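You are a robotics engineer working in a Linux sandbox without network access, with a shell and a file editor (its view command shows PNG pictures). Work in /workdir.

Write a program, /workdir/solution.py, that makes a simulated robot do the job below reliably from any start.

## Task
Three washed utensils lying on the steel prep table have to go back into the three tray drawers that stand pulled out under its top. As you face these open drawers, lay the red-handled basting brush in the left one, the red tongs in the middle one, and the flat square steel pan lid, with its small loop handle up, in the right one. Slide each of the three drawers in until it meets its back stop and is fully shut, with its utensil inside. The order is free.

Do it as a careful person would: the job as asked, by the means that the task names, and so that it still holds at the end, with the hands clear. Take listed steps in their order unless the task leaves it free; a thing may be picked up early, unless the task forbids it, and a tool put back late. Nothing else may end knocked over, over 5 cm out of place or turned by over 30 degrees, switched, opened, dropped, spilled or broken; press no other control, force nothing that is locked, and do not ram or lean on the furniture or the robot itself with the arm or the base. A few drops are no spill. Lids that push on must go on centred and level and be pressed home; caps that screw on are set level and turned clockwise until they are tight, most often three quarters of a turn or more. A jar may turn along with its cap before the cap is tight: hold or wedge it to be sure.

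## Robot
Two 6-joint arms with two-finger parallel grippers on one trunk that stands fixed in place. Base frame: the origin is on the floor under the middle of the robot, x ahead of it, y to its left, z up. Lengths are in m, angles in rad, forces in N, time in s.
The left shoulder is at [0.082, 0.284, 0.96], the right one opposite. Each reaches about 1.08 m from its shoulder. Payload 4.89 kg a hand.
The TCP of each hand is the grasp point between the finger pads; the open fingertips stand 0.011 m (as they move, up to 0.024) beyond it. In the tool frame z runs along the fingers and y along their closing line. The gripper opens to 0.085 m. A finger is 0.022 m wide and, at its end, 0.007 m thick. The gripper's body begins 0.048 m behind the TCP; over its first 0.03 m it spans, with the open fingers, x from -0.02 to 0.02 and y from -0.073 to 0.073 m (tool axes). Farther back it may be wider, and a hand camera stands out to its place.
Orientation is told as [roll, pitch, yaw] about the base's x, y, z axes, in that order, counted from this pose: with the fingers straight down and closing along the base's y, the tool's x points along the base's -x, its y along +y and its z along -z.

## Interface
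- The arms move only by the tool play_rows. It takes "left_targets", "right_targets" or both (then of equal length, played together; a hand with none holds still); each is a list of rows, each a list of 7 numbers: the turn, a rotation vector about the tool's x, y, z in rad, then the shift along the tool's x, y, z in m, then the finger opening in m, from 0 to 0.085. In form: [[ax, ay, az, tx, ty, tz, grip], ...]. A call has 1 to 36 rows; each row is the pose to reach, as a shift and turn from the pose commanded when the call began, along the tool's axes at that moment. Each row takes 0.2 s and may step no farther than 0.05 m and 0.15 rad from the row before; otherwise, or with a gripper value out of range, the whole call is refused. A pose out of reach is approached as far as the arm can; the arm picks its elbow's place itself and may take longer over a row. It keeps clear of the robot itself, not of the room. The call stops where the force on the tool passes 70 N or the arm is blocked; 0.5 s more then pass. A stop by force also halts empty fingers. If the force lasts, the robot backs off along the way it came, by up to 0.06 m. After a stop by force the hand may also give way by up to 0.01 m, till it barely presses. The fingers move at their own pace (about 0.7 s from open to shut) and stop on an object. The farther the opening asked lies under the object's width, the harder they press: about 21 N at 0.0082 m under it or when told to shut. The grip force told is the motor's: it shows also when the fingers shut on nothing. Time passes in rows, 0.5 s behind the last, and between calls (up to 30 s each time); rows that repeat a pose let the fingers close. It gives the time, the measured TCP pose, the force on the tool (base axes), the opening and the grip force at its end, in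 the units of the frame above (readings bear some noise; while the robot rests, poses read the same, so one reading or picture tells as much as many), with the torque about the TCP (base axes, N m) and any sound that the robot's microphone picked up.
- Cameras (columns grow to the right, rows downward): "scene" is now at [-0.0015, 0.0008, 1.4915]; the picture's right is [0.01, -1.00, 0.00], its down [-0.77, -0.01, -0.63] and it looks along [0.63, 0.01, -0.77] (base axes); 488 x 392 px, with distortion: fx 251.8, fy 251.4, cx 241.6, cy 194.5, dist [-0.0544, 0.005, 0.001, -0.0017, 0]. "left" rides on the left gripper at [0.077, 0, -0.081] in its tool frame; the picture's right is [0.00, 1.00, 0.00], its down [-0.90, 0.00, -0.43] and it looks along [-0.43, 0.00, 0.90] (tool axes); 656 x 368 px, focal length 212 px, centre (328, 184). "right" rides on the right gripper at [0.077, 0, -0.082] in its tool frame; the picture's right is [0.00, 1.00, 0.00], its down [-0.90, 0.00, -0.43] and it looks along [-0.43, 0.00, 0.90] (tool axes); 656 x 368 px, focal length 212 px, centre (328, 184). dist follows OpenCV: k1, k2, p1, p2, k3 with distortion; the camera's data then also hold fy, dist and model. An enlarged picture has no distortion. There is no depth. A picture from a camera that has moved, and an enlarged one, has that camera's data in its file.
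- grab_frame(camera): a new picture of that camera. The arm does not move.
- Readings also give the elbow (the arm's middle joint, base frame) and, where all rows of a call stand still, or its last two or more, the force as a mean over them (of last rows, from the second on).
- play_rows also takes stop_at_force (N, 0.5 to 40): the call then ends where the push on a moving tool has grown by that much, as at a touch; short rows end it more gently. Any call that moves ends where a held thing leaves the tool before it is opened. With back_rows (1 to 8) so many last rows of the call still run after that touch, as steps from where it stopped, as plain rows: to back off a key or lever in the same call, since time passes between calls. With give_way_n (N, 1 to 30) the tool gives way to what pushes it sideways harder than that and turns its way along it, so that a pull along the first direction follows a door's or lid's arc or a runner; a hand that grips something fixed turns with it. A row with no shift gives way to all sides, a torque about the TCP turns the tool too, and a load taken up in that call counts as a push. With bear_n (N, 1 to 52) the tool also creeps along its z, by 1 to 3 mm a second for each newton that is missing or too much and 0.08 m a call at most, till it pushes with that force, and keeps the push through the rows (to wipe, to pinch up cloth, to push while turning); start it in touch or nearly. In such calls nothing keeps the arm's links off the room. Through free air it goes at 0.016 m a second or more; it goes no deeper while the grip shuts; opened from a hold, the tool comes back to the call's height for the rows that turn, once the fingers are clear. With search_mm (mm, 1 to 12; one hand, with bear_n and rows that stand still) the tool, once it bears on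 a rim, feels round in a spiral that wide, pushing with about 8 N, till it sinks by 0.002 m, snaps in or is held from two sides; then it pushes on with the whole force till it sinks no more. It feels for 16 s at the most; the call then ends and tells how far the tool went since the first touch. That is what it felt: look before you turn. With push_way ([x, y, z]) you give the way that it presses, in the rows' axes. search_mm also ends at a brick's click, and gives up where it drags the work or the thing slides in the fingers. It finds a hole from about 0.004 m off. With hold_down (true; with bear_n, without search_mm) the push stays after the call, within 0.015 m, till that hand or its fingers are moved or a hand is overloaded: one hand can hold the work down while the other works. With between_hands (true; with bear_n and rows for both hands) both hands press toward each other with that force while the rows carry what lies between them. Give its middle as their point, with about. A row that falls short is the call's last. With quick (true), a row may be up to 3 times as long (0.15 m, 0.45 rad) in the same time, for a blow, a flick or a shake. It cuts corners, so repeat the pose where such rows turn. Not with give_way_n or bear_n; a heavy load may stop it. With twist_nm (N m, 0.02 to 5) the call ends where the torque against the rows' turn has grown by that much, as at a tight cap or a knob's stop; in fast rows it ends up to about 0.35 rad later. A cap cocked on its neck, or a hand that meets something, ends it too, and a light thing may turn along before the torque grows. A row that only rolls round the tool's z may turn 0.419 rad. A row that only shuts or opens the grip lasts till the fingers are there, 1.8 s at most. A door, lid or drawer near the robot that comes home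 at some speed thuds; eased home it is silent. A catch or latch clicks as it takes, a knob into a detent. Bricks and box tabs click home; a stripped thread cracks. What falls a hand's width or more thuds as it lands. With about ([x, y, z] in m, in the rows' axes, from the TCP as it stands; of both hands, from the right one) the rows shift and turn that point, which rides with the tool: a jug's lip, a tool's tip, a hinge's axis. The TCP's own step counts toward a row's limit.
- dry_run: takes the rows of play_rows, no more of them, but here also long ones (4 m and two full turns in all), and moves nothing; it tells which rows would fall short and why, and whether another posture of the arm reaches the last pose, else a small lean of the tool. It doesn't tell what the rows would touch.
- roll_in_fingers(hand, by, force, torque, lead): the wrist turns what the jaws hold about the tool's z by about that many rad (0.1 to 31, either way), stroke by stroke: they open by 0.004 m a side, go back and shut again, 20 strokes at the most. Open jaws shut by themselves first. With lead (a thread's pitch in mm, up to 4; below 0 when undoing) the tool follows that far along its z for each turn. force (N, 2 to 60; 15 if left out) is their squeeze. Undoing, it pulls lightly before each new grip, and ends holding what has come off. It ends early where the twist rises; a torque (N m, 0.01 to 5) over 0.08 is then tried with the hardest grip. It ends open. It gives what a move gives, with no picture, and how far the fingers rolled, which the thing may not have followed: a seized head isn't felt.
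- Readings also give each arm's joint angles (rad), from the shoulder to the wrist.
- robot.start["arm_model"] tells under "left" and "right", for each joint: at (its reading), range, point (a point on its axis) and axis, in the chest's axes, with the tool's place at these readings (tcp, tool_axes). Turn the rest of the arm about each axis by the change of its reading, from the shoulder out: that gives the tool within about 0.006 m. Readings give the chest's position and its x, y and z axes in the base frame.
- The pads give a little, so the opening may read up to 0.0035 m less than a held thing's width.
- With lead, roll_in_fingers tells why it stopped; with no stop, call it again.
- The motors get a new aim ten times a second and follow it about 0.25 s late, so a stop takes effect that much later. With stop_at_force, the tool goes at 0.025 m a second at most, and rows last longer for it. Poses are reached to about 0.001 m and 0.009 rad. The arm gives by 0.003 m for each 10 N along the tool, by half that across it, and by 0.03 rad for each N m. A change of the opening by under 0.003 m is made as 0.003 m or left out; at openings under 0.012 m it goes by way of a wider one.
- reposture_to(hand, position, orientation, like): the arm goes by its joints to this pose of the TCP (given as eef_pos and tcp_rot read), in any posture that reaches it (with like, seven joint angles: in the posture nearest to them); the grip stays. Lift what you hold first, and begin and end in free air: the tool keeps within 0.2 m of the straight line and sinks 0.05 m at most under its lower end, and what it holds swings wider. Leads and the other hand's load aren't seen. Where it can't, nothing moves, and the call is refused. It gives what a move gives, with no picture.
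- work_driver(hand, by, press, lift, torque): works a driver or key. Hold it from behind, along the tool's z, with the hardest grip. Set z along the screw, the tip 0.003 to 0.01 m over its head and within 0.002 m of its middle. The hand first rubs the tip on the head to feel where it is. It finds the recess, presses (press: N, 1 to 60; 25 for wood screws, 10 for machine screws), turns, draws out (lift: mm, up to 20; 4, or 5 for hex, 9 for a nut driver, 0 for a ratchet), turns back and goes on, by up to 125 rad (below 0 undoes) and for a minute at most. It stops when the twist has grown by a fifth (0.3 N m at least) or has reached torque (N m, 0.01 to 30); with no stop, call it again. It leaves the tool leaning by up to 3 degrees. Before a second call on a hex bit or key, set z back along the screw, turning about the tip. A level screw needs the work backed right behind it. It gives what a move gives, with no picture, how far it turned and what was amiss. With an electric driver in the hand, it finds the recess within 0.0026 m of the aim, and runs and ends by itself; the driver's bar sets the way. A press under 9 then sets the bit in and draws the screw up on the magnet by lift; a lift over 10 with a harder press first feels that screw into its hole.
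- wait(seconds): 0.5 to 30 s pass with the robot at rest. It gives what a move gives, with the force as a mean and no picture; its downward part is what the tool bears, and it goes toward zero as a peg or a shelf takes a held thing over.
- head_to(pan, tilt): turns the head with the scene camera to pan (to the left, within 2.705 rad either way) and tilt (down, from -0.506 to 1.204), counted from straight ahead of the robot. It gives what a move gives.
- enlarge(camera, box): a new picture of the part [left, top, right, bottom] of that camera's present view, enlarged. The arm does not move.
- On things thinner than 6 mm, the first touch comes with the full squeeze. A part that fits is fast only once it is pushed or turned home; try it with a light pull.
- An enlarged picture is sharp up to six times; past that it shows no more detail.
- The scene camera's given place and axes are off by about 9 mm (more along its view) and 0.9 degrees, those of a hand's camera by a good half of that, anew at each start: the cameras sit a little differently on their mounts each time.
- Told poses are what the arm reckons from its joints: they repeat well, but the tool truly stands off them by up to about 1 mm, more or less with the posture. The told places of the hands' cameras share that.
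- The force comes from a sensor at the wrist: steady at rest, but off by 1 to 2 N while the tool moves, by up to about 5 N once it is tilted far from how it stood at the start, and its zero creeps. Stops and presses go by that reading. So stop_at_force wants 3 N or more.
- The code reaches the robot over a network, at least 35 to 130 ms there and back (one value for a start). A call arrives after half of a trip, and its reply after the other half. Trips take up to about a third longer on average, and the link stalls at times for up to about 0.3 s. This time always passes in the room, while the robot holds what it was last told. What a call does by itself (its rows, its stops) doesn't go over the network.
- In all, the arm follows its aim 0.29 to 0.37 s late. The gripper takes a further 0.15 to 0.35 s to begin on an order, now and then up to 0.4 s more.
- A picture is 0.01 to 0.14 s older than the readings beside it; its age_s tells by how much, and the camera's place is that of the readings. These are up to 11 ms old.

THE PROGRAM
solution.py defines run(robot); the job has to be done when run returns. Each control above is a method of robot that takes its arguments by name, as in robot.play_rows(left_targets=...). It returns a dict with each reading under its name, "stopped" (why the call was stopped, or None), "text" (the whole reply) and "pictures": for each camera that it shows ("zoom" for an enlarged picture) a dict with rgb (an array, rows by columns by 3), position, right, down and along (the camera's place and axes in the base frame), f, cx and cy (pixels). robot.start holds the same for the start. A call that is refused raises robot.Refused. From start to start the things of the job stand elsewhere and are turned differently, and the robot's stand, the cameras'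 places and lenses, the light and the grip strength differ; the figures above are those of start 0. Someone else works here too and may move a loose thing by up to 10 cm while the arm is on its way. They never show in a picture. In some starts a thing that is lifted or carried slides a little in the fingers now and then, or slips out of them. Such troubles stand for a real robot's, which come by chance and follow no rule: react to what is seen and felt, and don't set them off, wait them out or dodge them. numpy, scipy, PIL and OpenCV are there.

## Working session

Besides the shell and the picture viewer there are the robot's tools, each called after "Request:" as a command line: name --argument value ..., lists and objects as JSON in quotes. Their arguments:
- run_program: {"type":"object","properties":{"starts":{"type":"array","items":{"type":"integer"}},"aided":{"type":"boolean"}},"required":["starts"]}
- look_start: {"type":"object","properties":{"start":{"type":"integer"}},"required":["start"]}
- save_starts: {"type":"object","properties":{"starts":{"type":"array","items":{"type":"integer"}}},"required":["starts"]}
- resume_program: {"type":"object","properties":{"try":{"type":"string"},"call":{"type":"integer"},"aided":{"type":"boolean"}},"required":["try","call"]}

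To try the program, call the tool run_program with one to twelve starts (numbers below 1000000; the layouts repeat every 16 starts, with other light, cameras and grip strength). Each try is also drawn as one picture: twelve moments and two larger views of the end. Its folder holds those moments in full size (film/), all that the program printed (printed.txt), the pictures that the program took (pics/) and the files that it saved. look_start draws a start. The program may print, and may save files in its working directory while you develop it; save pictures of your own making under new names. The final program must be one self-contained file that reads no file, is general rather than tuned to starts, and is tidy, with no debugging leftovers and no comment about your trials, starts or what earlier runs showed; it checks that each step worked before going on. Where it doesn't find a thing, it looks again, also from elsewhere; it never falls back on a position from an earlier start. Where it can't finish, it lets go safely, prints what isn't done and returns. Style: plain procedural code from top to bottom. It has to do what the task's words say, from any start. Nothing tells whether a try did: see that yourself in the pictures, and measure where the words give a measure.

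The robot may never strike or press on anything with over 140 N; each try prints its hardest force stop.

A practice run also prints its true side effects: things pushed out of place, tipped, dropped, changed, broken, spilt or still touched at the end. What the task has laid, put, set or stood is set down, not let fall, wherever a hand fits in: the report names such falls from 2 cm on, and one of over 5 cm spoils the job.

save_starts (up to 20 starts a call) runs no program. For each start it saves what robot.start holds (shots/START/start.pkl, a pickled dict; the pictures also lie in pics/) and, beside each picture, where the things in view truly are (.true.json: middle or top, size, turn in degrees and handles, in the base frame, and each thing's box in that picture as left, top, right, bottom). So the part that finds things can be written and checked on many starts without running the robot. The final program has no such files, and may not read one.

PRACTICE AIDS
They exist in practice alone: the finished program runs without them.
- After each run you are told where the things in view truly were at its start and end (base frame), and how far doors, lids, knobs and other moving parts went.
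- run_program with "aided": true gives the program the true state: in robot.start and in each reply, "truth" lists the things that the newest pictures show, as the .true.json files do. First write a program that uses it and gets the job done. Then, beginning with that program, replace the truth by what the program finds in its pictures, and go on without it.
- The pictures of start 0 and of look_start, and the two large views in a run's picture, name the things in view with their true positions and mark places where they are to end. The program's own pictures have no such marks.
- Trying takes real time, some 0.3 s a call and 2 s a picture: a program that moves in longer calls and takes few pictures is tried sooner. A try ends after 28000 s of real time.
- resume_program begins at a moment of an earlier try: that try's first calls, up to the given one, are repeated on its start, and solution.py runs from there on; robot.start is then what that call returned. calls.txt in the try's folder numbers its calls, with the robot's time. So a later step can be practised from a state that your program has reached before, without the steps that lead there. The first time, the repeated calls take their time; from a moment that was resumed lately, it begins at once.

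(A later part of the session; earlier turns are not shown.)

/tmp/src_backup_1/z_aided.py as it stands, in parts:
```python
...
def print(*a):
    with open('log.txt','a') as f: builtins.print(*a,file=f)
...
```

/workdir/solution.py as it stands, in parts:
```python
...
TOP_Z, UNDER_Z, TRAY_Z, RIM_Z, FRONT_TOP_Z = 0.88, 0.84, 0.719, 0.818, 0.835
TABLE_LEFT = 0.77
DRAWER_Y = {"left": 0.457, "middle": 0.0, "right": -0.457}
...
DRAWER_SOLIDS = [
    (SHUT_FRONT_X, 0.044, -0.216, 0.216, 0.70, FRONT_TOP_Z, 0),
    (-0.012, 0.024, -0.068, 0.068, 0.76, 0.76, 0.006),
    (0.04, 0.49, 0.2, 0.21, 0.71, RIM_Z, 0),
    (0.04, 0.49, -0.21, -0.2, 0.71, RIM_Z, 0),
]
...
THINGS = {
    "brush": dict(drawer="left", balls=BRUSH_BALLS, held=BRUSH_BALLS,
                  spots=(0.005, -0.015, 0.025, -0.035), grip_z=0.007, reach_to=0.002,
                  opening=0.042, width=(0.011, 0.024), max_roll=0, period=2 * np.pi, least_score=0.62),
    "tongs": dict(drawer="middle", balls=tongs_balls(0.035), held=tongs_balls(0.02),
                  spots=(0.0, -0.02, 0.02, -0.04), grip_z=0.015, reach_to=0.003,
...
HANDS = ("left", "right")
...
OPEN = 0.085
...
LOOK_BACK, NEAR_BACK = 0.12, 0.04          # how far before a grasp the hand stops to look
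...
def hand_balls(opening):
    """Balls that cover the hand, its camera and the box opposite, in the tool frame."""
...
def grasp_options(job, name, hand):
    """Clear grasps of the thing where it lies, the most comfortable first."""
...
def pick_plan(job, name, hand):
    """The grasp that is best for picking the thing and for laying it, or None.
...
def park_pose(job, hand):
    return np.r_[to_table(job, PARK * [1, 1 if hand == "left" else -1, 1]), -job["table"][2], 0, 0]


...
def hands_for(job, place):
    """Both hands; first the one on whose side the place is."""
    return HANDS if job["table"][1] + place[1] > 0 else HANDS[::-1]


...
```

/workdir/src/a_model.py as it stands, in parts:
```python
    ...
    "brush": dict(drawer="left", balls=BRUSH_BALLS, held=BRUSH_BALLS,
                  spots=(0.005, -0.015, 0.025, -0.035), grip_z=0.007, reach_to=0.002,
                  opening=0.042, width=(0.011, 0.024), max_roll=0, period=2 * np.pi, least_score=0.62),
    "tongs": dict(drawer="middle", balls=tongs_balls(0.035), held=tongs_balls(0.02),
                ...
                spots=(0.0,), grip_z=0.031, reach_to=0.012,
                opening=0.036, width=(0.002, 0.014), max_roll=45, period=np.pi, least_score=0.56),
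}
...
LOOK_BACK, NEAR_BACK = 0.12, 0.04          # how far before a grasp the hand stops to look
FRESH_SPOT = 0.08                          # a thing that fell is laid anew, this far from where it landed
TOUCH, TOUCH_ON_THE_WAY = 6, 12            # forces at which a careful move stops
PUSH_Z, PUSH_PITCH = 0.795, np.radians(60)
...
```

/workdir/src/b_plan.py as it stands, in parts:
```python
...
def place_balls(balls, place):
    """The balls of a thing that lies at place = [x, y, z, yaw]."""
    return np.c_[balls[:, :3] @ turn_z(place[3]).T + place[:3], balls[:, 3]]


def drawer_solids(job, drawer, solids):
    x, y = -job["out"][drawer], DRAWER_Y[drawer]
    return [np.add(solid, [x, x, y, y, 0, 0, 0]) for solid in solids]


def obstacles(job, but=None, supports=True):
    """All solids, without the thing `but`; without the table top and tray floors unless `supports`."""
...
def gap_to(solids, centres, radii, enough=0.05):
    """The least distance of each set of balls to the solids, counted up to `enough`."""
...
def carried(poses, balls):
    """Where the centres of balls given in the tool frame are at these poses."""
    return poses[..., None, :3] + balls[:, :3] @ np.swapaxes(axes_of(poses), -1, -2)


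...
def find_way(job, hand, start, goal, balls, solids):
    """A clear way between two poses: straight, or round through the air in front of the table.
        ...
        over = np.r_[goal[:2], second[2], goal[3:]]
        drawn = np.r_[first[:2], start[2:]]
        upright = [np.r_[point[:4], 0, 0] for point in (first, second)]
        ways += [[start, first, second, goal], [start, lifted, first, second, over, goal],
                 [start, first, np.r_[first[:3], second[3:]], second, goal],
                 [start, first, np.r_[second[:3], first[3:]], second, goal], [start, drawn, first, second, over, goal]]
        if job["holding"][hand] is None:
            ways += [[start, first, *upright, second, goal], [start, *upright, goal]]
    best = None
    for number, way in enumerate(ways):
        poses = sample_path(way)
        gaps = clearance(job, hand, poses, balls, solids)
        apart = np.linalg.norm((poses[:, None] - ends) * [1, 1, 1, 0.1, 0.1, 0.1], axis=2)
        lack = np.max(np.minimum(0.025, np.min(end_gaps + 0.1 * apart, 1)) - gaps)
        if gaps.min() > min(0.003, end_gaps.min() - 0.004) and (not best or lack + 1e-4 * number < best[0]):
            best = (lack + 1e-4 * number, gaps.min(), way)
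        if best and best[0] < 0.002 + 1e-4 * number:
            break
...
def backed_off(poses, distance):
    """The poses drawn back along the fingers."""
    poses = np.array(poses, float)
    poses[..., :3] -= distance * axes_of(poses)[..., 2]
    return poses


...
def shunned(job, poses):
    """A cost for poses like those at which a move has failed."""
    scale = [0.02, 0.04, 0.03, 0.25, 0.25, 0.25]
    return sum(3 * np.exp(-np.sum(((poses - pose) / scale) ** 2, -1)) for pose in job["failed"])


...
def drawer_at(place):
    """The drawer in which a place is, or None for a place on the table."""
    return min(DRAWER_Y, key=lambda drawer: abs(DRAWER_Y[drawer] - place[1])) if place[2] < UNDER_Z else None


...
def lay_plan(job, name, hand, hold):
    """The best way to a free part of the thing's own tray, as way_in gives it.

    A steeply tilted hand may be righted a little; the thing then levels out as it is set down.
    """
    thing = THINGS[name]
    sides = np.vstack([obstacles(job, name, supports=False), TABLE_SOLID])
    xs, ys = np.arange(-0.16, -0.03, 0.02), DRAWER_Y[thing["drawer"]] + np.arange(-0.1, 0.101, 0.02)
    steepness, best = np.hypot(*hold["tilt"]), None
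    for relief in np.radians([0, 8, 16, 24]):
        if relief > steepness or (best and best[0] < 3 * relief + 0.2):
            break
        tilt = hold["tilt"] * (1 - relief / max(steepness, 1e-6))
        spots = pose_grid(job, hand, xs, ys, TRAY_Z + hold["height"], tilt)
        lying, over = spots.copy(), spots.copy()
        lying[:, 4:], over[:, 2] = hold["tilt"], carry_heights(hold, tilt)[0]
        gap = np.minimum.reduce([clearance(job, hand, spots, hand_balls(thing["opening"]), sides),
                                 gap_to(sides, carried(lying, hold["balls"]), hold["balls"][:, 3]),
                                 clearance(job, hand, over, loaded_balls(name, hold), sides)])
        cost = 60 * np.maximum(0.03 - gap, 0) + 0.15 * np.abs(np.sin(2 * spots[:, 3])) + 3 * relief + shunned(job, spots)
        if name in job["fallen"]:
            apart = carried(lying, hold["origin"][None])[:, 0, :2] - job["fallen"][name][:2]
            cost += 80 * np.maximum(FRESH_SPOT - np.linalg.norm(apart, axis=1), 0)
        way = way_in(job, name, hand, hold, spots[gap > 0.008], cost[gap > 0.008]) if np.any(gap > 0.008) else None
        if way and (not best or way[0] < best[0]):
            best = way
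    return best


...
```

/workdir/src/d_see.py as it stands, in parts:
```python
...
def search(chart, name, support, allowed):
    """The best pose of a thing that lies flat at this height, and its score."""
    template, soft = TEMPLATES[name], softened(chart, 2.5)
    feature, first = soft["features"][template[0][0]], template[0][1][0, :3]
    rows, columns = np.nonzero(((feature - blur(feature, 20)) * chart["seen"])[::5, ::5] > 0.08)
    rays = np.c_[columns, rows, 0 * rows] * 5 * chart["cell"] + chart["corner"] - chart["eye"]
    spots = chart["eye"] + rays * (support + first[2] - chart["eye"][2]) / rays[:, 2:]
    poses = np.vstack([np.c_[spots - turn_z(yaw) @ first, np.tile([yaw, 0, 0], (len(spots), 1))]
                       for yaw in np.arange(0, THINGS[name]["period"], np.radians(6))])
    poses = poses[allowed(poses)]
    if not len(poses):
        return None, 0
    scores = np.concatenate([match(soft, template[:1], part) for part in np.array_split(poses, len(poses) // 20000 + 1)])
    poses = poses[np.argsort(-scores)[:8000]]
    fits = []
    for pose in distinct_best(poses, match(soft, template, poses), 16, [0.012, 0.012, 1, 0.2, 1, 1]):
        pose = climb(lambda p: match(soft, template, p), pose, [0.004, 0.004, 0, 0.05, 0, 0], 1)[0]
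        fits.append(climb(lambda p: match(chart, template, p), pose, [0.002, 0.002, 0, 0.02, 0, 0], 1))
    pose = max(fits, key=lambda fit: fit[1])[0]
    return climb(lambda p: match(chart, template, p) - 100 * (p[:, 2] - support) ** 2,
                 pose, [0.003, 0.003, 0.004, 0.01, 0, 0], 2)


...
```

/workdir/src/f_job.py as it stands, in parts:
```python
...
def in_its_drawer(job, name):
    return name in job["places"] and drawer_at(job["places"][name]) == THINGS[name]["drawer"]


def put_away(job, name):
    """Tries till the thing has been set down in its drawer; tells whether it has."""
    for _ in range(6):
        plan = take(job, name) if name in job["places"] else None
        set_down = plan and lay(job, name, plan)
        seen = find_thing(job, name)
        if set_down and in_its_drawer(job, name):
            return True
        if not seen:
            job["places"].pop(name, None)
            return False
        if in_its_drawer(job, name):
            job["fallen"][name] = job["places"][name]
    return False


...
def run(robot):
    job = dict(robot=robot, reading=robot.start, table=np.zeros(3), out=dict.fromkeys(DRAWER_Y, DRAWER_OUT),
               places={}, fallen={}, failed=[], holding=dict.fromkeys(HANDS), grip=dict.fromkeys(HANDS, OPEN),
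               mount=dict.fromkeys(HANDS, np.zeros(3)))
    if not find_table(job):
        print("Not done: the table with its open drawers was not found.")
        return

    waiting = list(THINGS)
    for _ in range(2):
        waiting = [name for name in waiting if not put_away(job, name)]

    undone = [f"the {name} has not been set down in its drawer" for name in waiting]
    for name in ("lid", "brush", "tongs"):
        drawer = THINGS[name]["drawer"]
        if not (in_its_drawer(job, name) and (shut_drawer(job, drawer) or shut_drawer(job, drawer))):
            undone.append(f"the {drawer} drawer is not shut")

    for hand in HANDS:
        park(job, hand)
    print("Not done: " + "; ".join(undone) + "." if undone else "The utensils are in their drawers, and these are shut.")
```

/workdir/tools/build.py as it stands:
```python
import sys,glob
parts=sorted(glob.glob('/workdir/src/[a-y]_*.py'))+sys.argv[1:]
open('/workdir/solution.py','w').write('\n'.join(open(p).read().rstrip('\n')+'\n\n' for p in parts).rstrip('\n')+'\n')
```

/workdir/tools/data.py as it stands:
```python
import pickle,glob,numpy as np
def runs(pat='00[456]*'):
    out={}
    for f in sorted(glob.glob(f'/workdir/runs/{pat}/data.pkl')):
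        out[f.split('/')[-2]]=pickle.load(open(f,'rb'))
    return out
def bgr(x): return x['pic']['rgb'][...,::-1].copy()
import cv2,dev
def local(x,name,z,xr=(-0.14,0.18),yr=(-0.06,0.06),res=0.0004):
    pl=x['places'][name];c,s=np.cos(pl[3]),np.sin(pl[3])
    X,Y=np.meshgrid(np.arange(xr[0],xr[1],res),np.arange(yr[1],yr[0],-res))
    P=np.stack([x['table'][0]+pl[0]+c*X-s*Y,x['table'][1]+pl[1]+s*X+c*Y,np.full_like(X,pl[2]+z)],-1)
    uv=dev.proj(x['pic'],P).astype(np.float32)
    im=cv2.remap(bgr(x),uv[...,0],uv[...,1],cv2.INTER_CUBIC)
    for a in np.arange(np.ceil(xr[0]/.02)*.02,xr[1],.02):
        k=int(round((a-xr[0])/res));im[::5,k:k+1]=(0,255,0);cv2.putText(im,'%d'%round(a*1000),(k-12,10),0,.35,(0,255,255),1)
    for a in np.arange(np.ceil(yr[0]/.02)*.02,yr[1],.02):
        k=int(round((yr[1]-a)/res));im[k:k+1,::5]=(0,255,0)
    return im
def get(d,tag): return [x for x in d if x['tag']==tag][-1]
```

View /workdir/runs/009_start23/film.png

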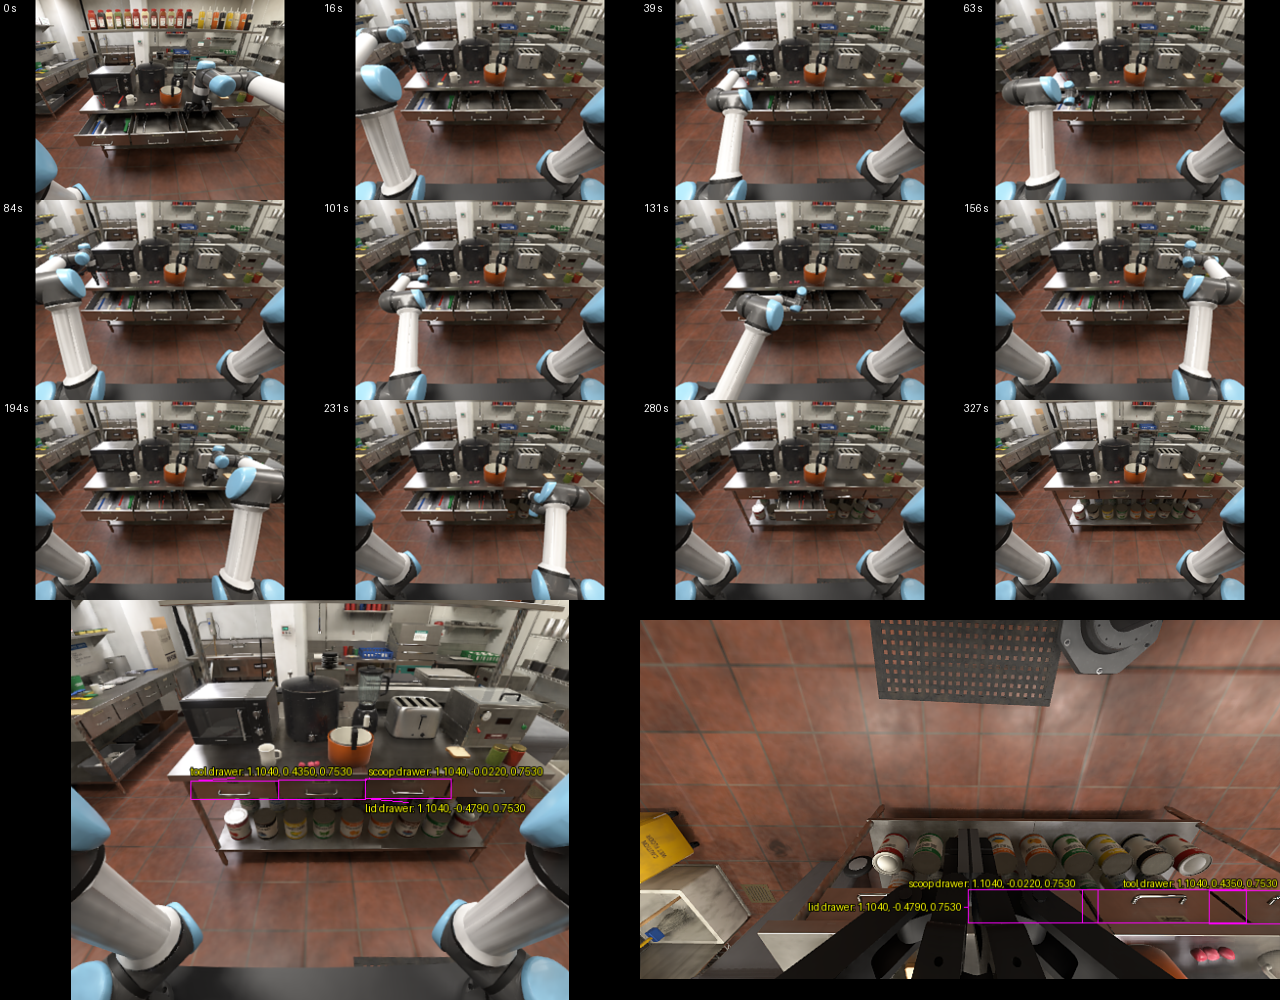

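```bash
cd /workdir; python tools/build.py; cat > /tmp/t1.py <<'E'
import sys;sys.path.insert(0,'/workdir')
from solution import *
np.set_printoptions(precision=3,suppress=True,linewidth=200)
job=dict(table=np.array([.929,-.025,-.001]),out=dict.fromkeys(DRAWER_Y,.3),places={'brush':np.array([-.058,.416,.719,np.pi])},fallen={},failed=[],holding=dict.fromkeys(HANDS))
for p in([.149,.589,.88,np.radians(31)],[.136,.583,.88,np.radians(31)],[.141,.585,.88,np.radians(31)]):
    job['places']['tongs']=np.array(p)
    print(p)
    for g in grasp_options(job,'tongs','left')[:6]: print('  ',g['pose'][:3],np.degrees(g['pose'][3:]),g['spot'],'%.2f'%g['cost'])
    q=pick_plan(job,'tongs','left');print(np.degrees(q['pose'][3:]),q['total'])
E
python /tmp/t1.py; cd tools; for w in 100 400 3000; do sed -i -E "s/- [0-9]+ \* \(p\[:, 2\] - support\)/- $w * (p[:, 2] - support)/" ../solution.py; echo "== $w"; python tsee.py | grep -v -e false -e MISS; done
```

```text
[0.149, 0.589, 0.88, np.float64(0.5410520681182421)]
   [0.125 0.574 0.91 ] [31.  0. 30.] -0.02 0.76
   [0.109 0.565 0.91 ] [31.  0. 25.] -0.04 0.78
   [0.14  0.584 0.909] [31.  0. 35.] 0.0 0.86
   [0.125 0.574 0.91 ] [-149.    0.  -30.] -0.02 0.86
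   [0.109 0.565 0.91 ] [-149.    0.  -25.] -0.04 0.89
   [0.108 0.564 0.91 ] [31.  0. 30.] -0.04 0.92
[-149.    0.  -35.] 1.6587043066873195
[0.136, 0.583, 0.88, np.float64(0.5410520681182421)]
   [0.112 0.568 0.91 ] [31.  0. 30.] -0.02 0.76
   [0.096 0.559 0.91 ] [31.  0. 25.] -0.04 0.78
   [0.127 0.578 0.909] [31.  0. 35.] 0.0 0.86
   [0.112 0.568 0.91 ] [-149.    0.  -30.] -0.02 0.86
   [0.096 0.559 0.91 ] [-149.    0.  -25.] -0.04 0.89
   [0.095 0.558 0.91 ] [31.  0. 30.] -0.04 0.92
[-149.    0.  -35.] 1.6587043066873195
[0.141, 0.585, 0.88, np.float64(0.5410520681182421)]
   [0.117 0.57  0.91 ] [31.  0. 30.] -0.02 0.76
   [0.101 0.561 0.91 ] [31.  0. 25.] -0.04 0.78
   [0.132 0.58  0.909] [31.  0. 35.] 0.0 0.86
   [0.117 0.57  0.91 ] [-149.    0.  -30.] -0.02 0.86
   [0.101 0.561 0.91 ] [-149.    0.  -25.] -0.04 0.89
   [0.1  0.56 0.91] [31.  0. 30.] -0.04 0.92
[-149.    0.  -35.] 1.6587043066873193
== 100
brush zoom 16/16 q [0.68 0.73 0.8 ] mean [-3.5  -0.95 -0.22] sd [2.21 5.22 1.22] max [ 7.05 13.6   2.01]
brush pre 19/20 q [0.89 0.91 0.95] mean [-1.45 -0.4   0.13] sd [3.37 1.11 0.93] max [6.38 2.25 1.89]
brush near 18/19 q [0.73 0.74 0.87] mean [-3.62  0.52 -0.05] sd [2.48 2.82 0.7 ] max [ 7.98 10.48  1.43]
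brush check 16/16 q [0.93 0.93 0.97] mean [-2.78 -0.2  -0.09] sd [2.03 1.54 0.53] max [5.66 3.23 1.14]
tongs zoom 16/16 q [0.7  0.7  0.83] mean [ 0.79 -1.97  0.08] sd [5.24 3.93 0.57] max [11.47  9.47  1.43]
tongs pre 16/16 q [0.78 0.8  0.92] mean [-0.77 -0.28  0.09] sd [3.98 1.24 0.5 ] max [8.33 2.4  0.86]
tongs near 16/16 q [0.71 0.76 0.8 ] mean [-0.05  0.06  0.05] sd [3.22 1.02 0.66] max [8.81 2.28 1.69]
tongs check 16/16 q [0.85 0.86 0.91] mean [-0.34 -0.31 -0.05] sd [1.36 1.75 0.55] max [2.7  4.96 1.42]
lid zoom 16/16 q [0.65 0.7  0.76] mean [-0.8  -0.95  0.07] sd [5.49 4.5  0.97] max [ 8.58 11.72  2.03]
lid pre 17/17 q [0.79 0.79 0.86] mean [-0.08 -0.42 -0.08] sd [2.   0.97 0.61] max [3.18 3.04 1.28]
lid near 17/17 q [0.6  0.64 0.74] mean [-0.2  -0.28  0.39] sd [2.11 0.89 0.89] max [4.34 2.35 2.12]
lid check 16/16 q [0.81 0.81 0.91] mean [ 0.54  0.41 -0.01] sd [1.84 2.09 0.62] max [3.69 4.5  1.25]
time 0.6708137950381717
== 400
brush zoom 16/16 q [0.68 0.73 0.8 ] mean [-3.47 -0.89 -0.21] sd [2.27 5.23 1.22] max [ 7.05 13.6   2.01]
brush pre 19/20 q [0.89 0.91 0.94] mean [-1.63 -0.32  0.06] sd [3.39 1.18 0.89] max [6.38 2.25 1.75]
brush near 18/19 q [0.7  0.74 0.87] mean [-3.6   0.35  0.06] sd [2.52 2.41 0.8 ] max [7.98 8.16 1.57]
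brush check 16/16 q [0.93 0.93 0.97] mean [-2.83 -0.25 -0.1 ] sd [2.01 1.49 0.51] max [5.66 3.23 1.14]
tongs zoom 16/16 q [0.7  0.7  0.83] mean [ 0.79 -1.97  0.08] sd [5.24 3.93 0.57] max [11.47  9.47  1.43]
tongs pre 16/16 q [0.78 0.8  0.92] mean [-0.28 -0.2   0.09] sd [3.41 1.18 0.51] max [8.33 2.4  0.86]
tongs near 16/16 q [0.7  0.76 0.79] mean [ 0.32 -0.07 -0.06] sd [2.98 1.08 0.7 ] max [8.81 2.3  1.4 ]
tongs check 16/16 q [0.85 0.86 0.91] mean [-0.12 -0.23 -0.01] sd [1.27 1.7  0.57] max [2.7  4.96 1.42]
lid zoom 16/16 q [0.65 0.7  0.76] mean [-0.82 -0.89  0.06] sd [5.51 4.45 0.95] max [ 8.58 11.72  1.89]
lid pre 17/17 q [0.79 0.79 0.86] mean [-0.08 -0.42 -0.08] sd [2.   0.97 0.61] max [3.18 3.04 1.28]
lid near 17/17 q [0.6  0.64 0.74] mean [-0.2  -0.28  0.41] sd [2.11 0.89 0.89] max [4.34 2.35 2.12]
lid check 16/16 q [0.81 0.81 0.91] mean [ 0.54  0.41 -0.01] sd [1.84 2.09 0.62] max [3.69 4.5  1.25]
time 0.6391527253228265
== 3000
brush zoom 16/16 q [0.68 0.73 0.8 ] mean [-3.51 -0.94 -0.22] sd [2.28 5.16 1.23] max [ 7.05 13.6   2.01]
brush pre 19/20 q [0.88 0.89 0.93] mean [-2.65 -0.35 -0.1 ] sd [2.29 1.43 1.11] max [5.79 3.39 2.32]
brush near 18/19 q [0.68 0.74 0.87] mean [-4.18  0.19  0.05] sd [1.93 2.   0.83] max [7.98 5.54 1.71]
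brush check 16/16 q [0.92 0.93 0.97] mean [-2.83 -0.3  -0.09] sd [1.98 1.41 0.52] max [5.66 3.23 1.14]
tongs zoom 16/16 q [0.7  0.7  0.83] mean [ 0.7  -1.93  0.09] sd [5.36 3.89 0.58] max [11.47  9.47  1.43]
tongs pre 16/16 q [0.77 0.78 0.91] mean [ 0.22 -0.46 -0.13] sd [2.87 1.43 0.59] max [8.33 3.15 1.01]
tongs near 16/16 q [0.7  0.74 0.79] mean [ 0.67 -0.04 -0.09] sd [2.97 1.06 0.75] max [9.56 2.3  1.4 ]
tongs check 16/16 q [0.85 0.86 0.91] mean [ 0.09 -0.31 -0.04] sd [1.29 1.7  0.57] max [2.7  4.96 1.42]
lid zoom 16/16 q [0.64 0.7  0.76] mean [-0.78 -0.73  0.1 ] sd [5.55 4.49 0.89] max [ 8.58 11.72  1.89]
lid pre 17/17 q [0.79 0.79 0.86] mean [ 0.05 -0.43 -0.04] sd [2.08 0.86 0.69] max [3.92 2.3  1.57]
lid near 17/17 q [0.6  0.64 0.74] mean [-0.2  -0.28  0.43] sd [2.11 0.89 0.82] max [4.34 2.35 2.12]
lid check 16/16 q [0.81 0.81 0.91] mean [0.54 0.41 0.  ] sd [1.84 2.09 0.62] max [3.69 4.5  1.25]
time 0.6446336295153644
```

```bash
cd /workdir; sed -i -E "s/- 100 \* \(p\[:, 2\] - support\)/- 400 * (p[:, 2] - support)/" src/d_see.py; python - <<'E'
s=open('/workdir/src/b_plan.py').read()
old="        cost = 60 * np.maximum(0.03 - gap, 0) + 0.15 * np.abs(np.sin(2 * spots[:, 3])) + 3 * relief + shunned(job, spots)\n"
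new="""        cost = (60 * np.maximum(0.03 - gap, 0) + 0.15 * np.abs(np.sin(2 * spots[:, 3])) + 3 * relief
                + 0.3 * np.abs(spots[:, 1] - ys.mean()) + shunned(job, spots))
"""
assert old in s;open('/workdir/src/b_plan.py','w').write(s.replace(old,new))
E
python tools/build.py; cat > tools/trand.py <<'E'
import sys,time;sys.path.insert(0,'/workdir');sys.path.insert(0,'/workdir/tools')
from solution import *
from data import runs
import multiprocessing as mp,pickle
np.set_printoptions(precision=3,suppress=True,linewidth=200)
L=[]
for k,d in runs().items():
    P={};[P.update(x['places']) for x in d[1:3]];L.append((k,d[0]['table'],P))
MODE=sys.argv[1];N=int(sys.argv[2])
def one(i):
    rng=np.random.default_rng(i);k,T,P=L[i%16];name=list(THINGS)[(i//16)%3];P=dict(P)
    if name!='brush': P['brush']=np.array([-.1,.4,TRAY_Z,0.1])
    job=dict(table=T,out=dict.fromkeys(DRAWER_Y,.3),places=P,fallen={},failed=[],holding=dict.fromkeys(HANDS),grip=dict.fromkeys(HANDS,OPEN))
    p0=P[name]
    for _ in range(2000):
        if MODE=='moved':
            a=rng.uniform(0,6.28);r=rng.uniform(.04,.1);p=p0+[r*np.cos(a),r*np.sin(a),0,rng.normal()*.15]
            if not(0.03<p[0] and p[1]<TABLE_LEFT-.04): continue
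        else:
            dr=THINGS[name]['drawer'] if name!='tongs' or rng.random()<.5 else 'left'
            p=np.array([rng.uniform(-.19,-.05),DRAWER_Y[dr]+rng.uniform(-.15,.15),TRAY_Z,rng.uniform(-3.14,3.14)])
        b=place_balls(THINGS[name]['balls'],p)
        so=obstacles(job,name,supports=False)
        if MODE=='over': so=np.array([s for d in DRAWER_Y for s in drawer_solids(job,d,DRAWER_SOLIDS)])
        if gap_to(so,b[:,:3],b[:,3])>0.002: break
    P[name]=p
    if drawer_at(p)==THINGS[name]['drawer']: job['fallen'][name]=p
    t0=time.time();r='none'
    for hand in hands_for(job,p):
        plan=pick_plan(job,name,hand)
        if plan:
            w1=find_way(job,hand,park_pose(job,hand),backed_off(plan['pose'],LOOK_BACK),hand_balls(OPEN),obstacles(job))
            job['holding'][hand]=plan['hold']
            w2=len(plan['lay'])==2 or find_way(job,hand,plan['out'][-1],plan['lay'][0],np.vstack([hand_balls(0.015),plan['hold']['balls']]),obstacles(job,name))
            r='ok' if w1 and w2 else 'noway%d%d'%(bool(w1),bool(w2))
            if r=='ok' and name in job['fallen'] and np.linalg.norm(carried(plan['lay'][-1],plan['hold']['origin'][None])[0,:2]-p[:2])<0.07: r='close'
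            break
    return k,name,p,r,time.time()-t0
if __name__=='__main__':
    cv2.setNumThreads(1)
    with mp.Pool(2) as Pl: O=Pl.map(one,range(N))
    for n in THINGS:
        A=[o for o in O if o[1]==n];print(n,sum(o[3]=='ok' for o in A),'/',len(A),'t %.1f max %.1f'%(np.mean([o[4] for o in A]),max(o[4] for o in A)))
        for o in [o for o in A if o[3]!='ok'][:14]: print('   ',o[0],o[2][:2],round(np.degrees(o[2][3])),o[3])
E
OMP_NUM_THREADS=1 timeout 550 python tools/trand.py moved 288
```

```text
brush 87 / 96 t 1.3 max 3.6
    005_start4 [0.139 0.351] 17 none
    006_start5 [0.135 0.341] 3 none
    005_start2 [0.129 0.324] -8 none
    005_start7 [0.152 0.341] 181 none
    005_start2 [0.15  0.331] 5 none
    006_start11 [0.128 0.353] 20 none
    005_start7 [0.14  0.331] 167 none
    006_start12 [0.142 0.326] -9 none
    005_start4 [0.121 0.332] 15 none
tongs 95 / 96 t 2.1 max 3.5
    005_start14 [0.227 0.673] -111 none
lid 93 / 96 t 0.3 max 0.4
    005_start15 [ 0.216 -0.513] -96 none
    005_start15 [ 0.215 -0.517] -108 none
    005_start15 [ 0.177 -0.523] -127 none
```

```bash
cd /workdir; python - <<'E'
s=open('/workdir/src/a_model.py').read()
s=s.replace("spots=(0.005, -0.015, 0.025, -0.035), grip_z=0.007","spots=(0.005, -0.015, 0.025, -0.035, -0.06), grip_z=0.007")
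s=s.replace("opening=0.042, width=(0.011, 0.024), max_roll=0,","opening=0.042, width=(0.011, 0.024), max_roll=22.5,")
open('/workdir/src/a_model.py','w').write(s)
E
grep -n "np.abs(roll)" src/b_plan.py; python tools/build.py; OMP_NUM_THREADS=1 timeout 280 python tools/trand.py moved 288;  OMP_NUM_THREADS=1 timeout 280 python tools/trand.py tray 144
```

```text
153:    cost = (tilt + 2 * np.maximum(tilt - 0.5, 0) + 2 * np.abs(skew) + 0.3 * np.abs(roll)
brush 92 / 96 t 2.0 max 3.3
    006_start1 [0.173 0.324] 159 noway10
    005_start4 [0.107 0.335] -6 noway10
    006_start12 [0.142 0.326] -9 noway10
    005_start4 [0.121 0.332] 15 noway10
tongs 95 / 96 t 1.9 max 3.2
    005_start14 [0.227 0.673] -111 none
lid 93 / 96 t 0.3 max 0.4
    005_start15 [ 0.216 -0.513] -96 none
    005_start15 [ 0.215 -0.517] -108 none
    005_start15 [ 0.177 -0.523] -127 none
brush 40 / 48 t 2.4 max 3.4
    004_start0 [-0.101  0.388] -165 close
    005_start2 [-0.105  0.376] -160 close
    005_start4 [-0.115  0.414] 8 close
    006_start13 [-0.098  0.378] -158 close
    005_start8 [-0.116  0.399] -177 close
    006_start10 [-0.13   0.418] -31 close
    006_start12 [-0.13   0.415] 170 close
    006_start3 [-0.096  0.393] -149 close
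tongs 44 / 48 t 2.6 max 7.4
    006_start3 [-0.084 -0.024] -171 close
    006_start6 [-0.121  0.013] 10 close
    005_start14 [-0.111  0.018] -3 close
    006_start11 [-0.113  0.021] -27 close
lid 45 / 48 t 0.7 max 7.9
    005_start14 [-0.136 -0.537] 143 none
    006_start5 [-0.087 -0.308] -179 none
    006_start9 [-0.132 -0.314] 2 none
```

```bash
cd /workdir; python - <<'E'
def sub(f,old,new):
    s=open(f).read();assert old in s,(f,old);open(f,'w').write(s.replace(old,new))
sub('src/a_model.py','FRESH_SPOT = 0.08                          # a thing that fell is laid anew, this far from where it landed\n','')
sub('src/b_plan.py','''        if name in job["fallen"]:
            apart = carried(lying, hold["origin"][None])[:, 0, :2] - job["fallen"][name][:2]
            cost += 80 * np.maximum(FRESH_SPOT - np.linalg.norm(apart, axis=1), 0)
''','')
sub('src/f_job.py','''        if in_its_drawer(job, name):
            job["fallen"][name] = job["places"][name]
''','')
sub('src/f_job.py','places={}, fallen={}, failed=[]','places={}, failed=[]')
sub('src/b_plan.py','+ 2 * np.abs(skew) + 0.3 * np.abs(roll)','+ 2 * np.abs(skew) + thing["roll_cost"] * np.abs(roll)')
sub('src/a_model.py','max_roll=22.5, period=2 * np.pi, least_score=0.62','max_roll=22.5, roll_cost=1.5,\n                  period=2 * np.pi, least_score=0.62')
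sub('src/a_model.py','max_roll=0, period=2 * np.pi, least_score=0.62','max_roll=0, roll_cost=0,\n                  period=2 * np.pi, least_score=0.62')
sub('src/a_model.py','max_roll=45, period=np.pi, least_score=0.56','max_roll=45, roll_cost=0.3,\n                period=np.pi, least_score=0.56')
sub('src/b_plan.py','''    best = None
    for number, way in enumerate(ways):''','''    ways += [[start, *np.add(way[:-1], [0, side, 0, 0, 0, 0]), goal] for side in (0.025, -0.025) for way in ways]
    best = None
    for number, way in enumerate(ways):''')
s=open('tools/trand.py').read()
s=s.replace("    if drawer_at(p)==THINGS[name]['drawer']: job['fallen'][name]=p\n","")
open('tools/trand.py','w').write(s)
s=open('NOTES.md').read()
a=s.index('- slip: thing that fell');b=s.index('\n',a)
s=s[:a]+"- slip: a fallen thing is re-picked and set down at the planner's normal best spot. The 8 cm 'fresh spot' offset was REMOVED on purpose (its only use was to keep the report from naming the fall). Count a try with a fall of over 5 cm into a drawer as a fall, whatever the report names (see log.txt 'left the tool')."+s[b:]
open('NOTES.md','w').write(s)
E
python tools/build.py; OMP_NUM_THREADS=1 timeout 400 python tools/trand.py moved 288; python tools/build.py src/z_log.py
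```

```text
brush 96 / 96 t 2.5 max 4.5
tongs 95 / 96 t 2.6 max 4.7
    005_start14 [0.227 0.673] -111 none
lid 93 / 96 t 0.4 max 0.5
    005_start15 [ 0.216 -0.513] -96 none
    005_start15 [ 0.215 -0.517] -108 none
    005_start15 [ 0.177 -0.523] -127 none
```

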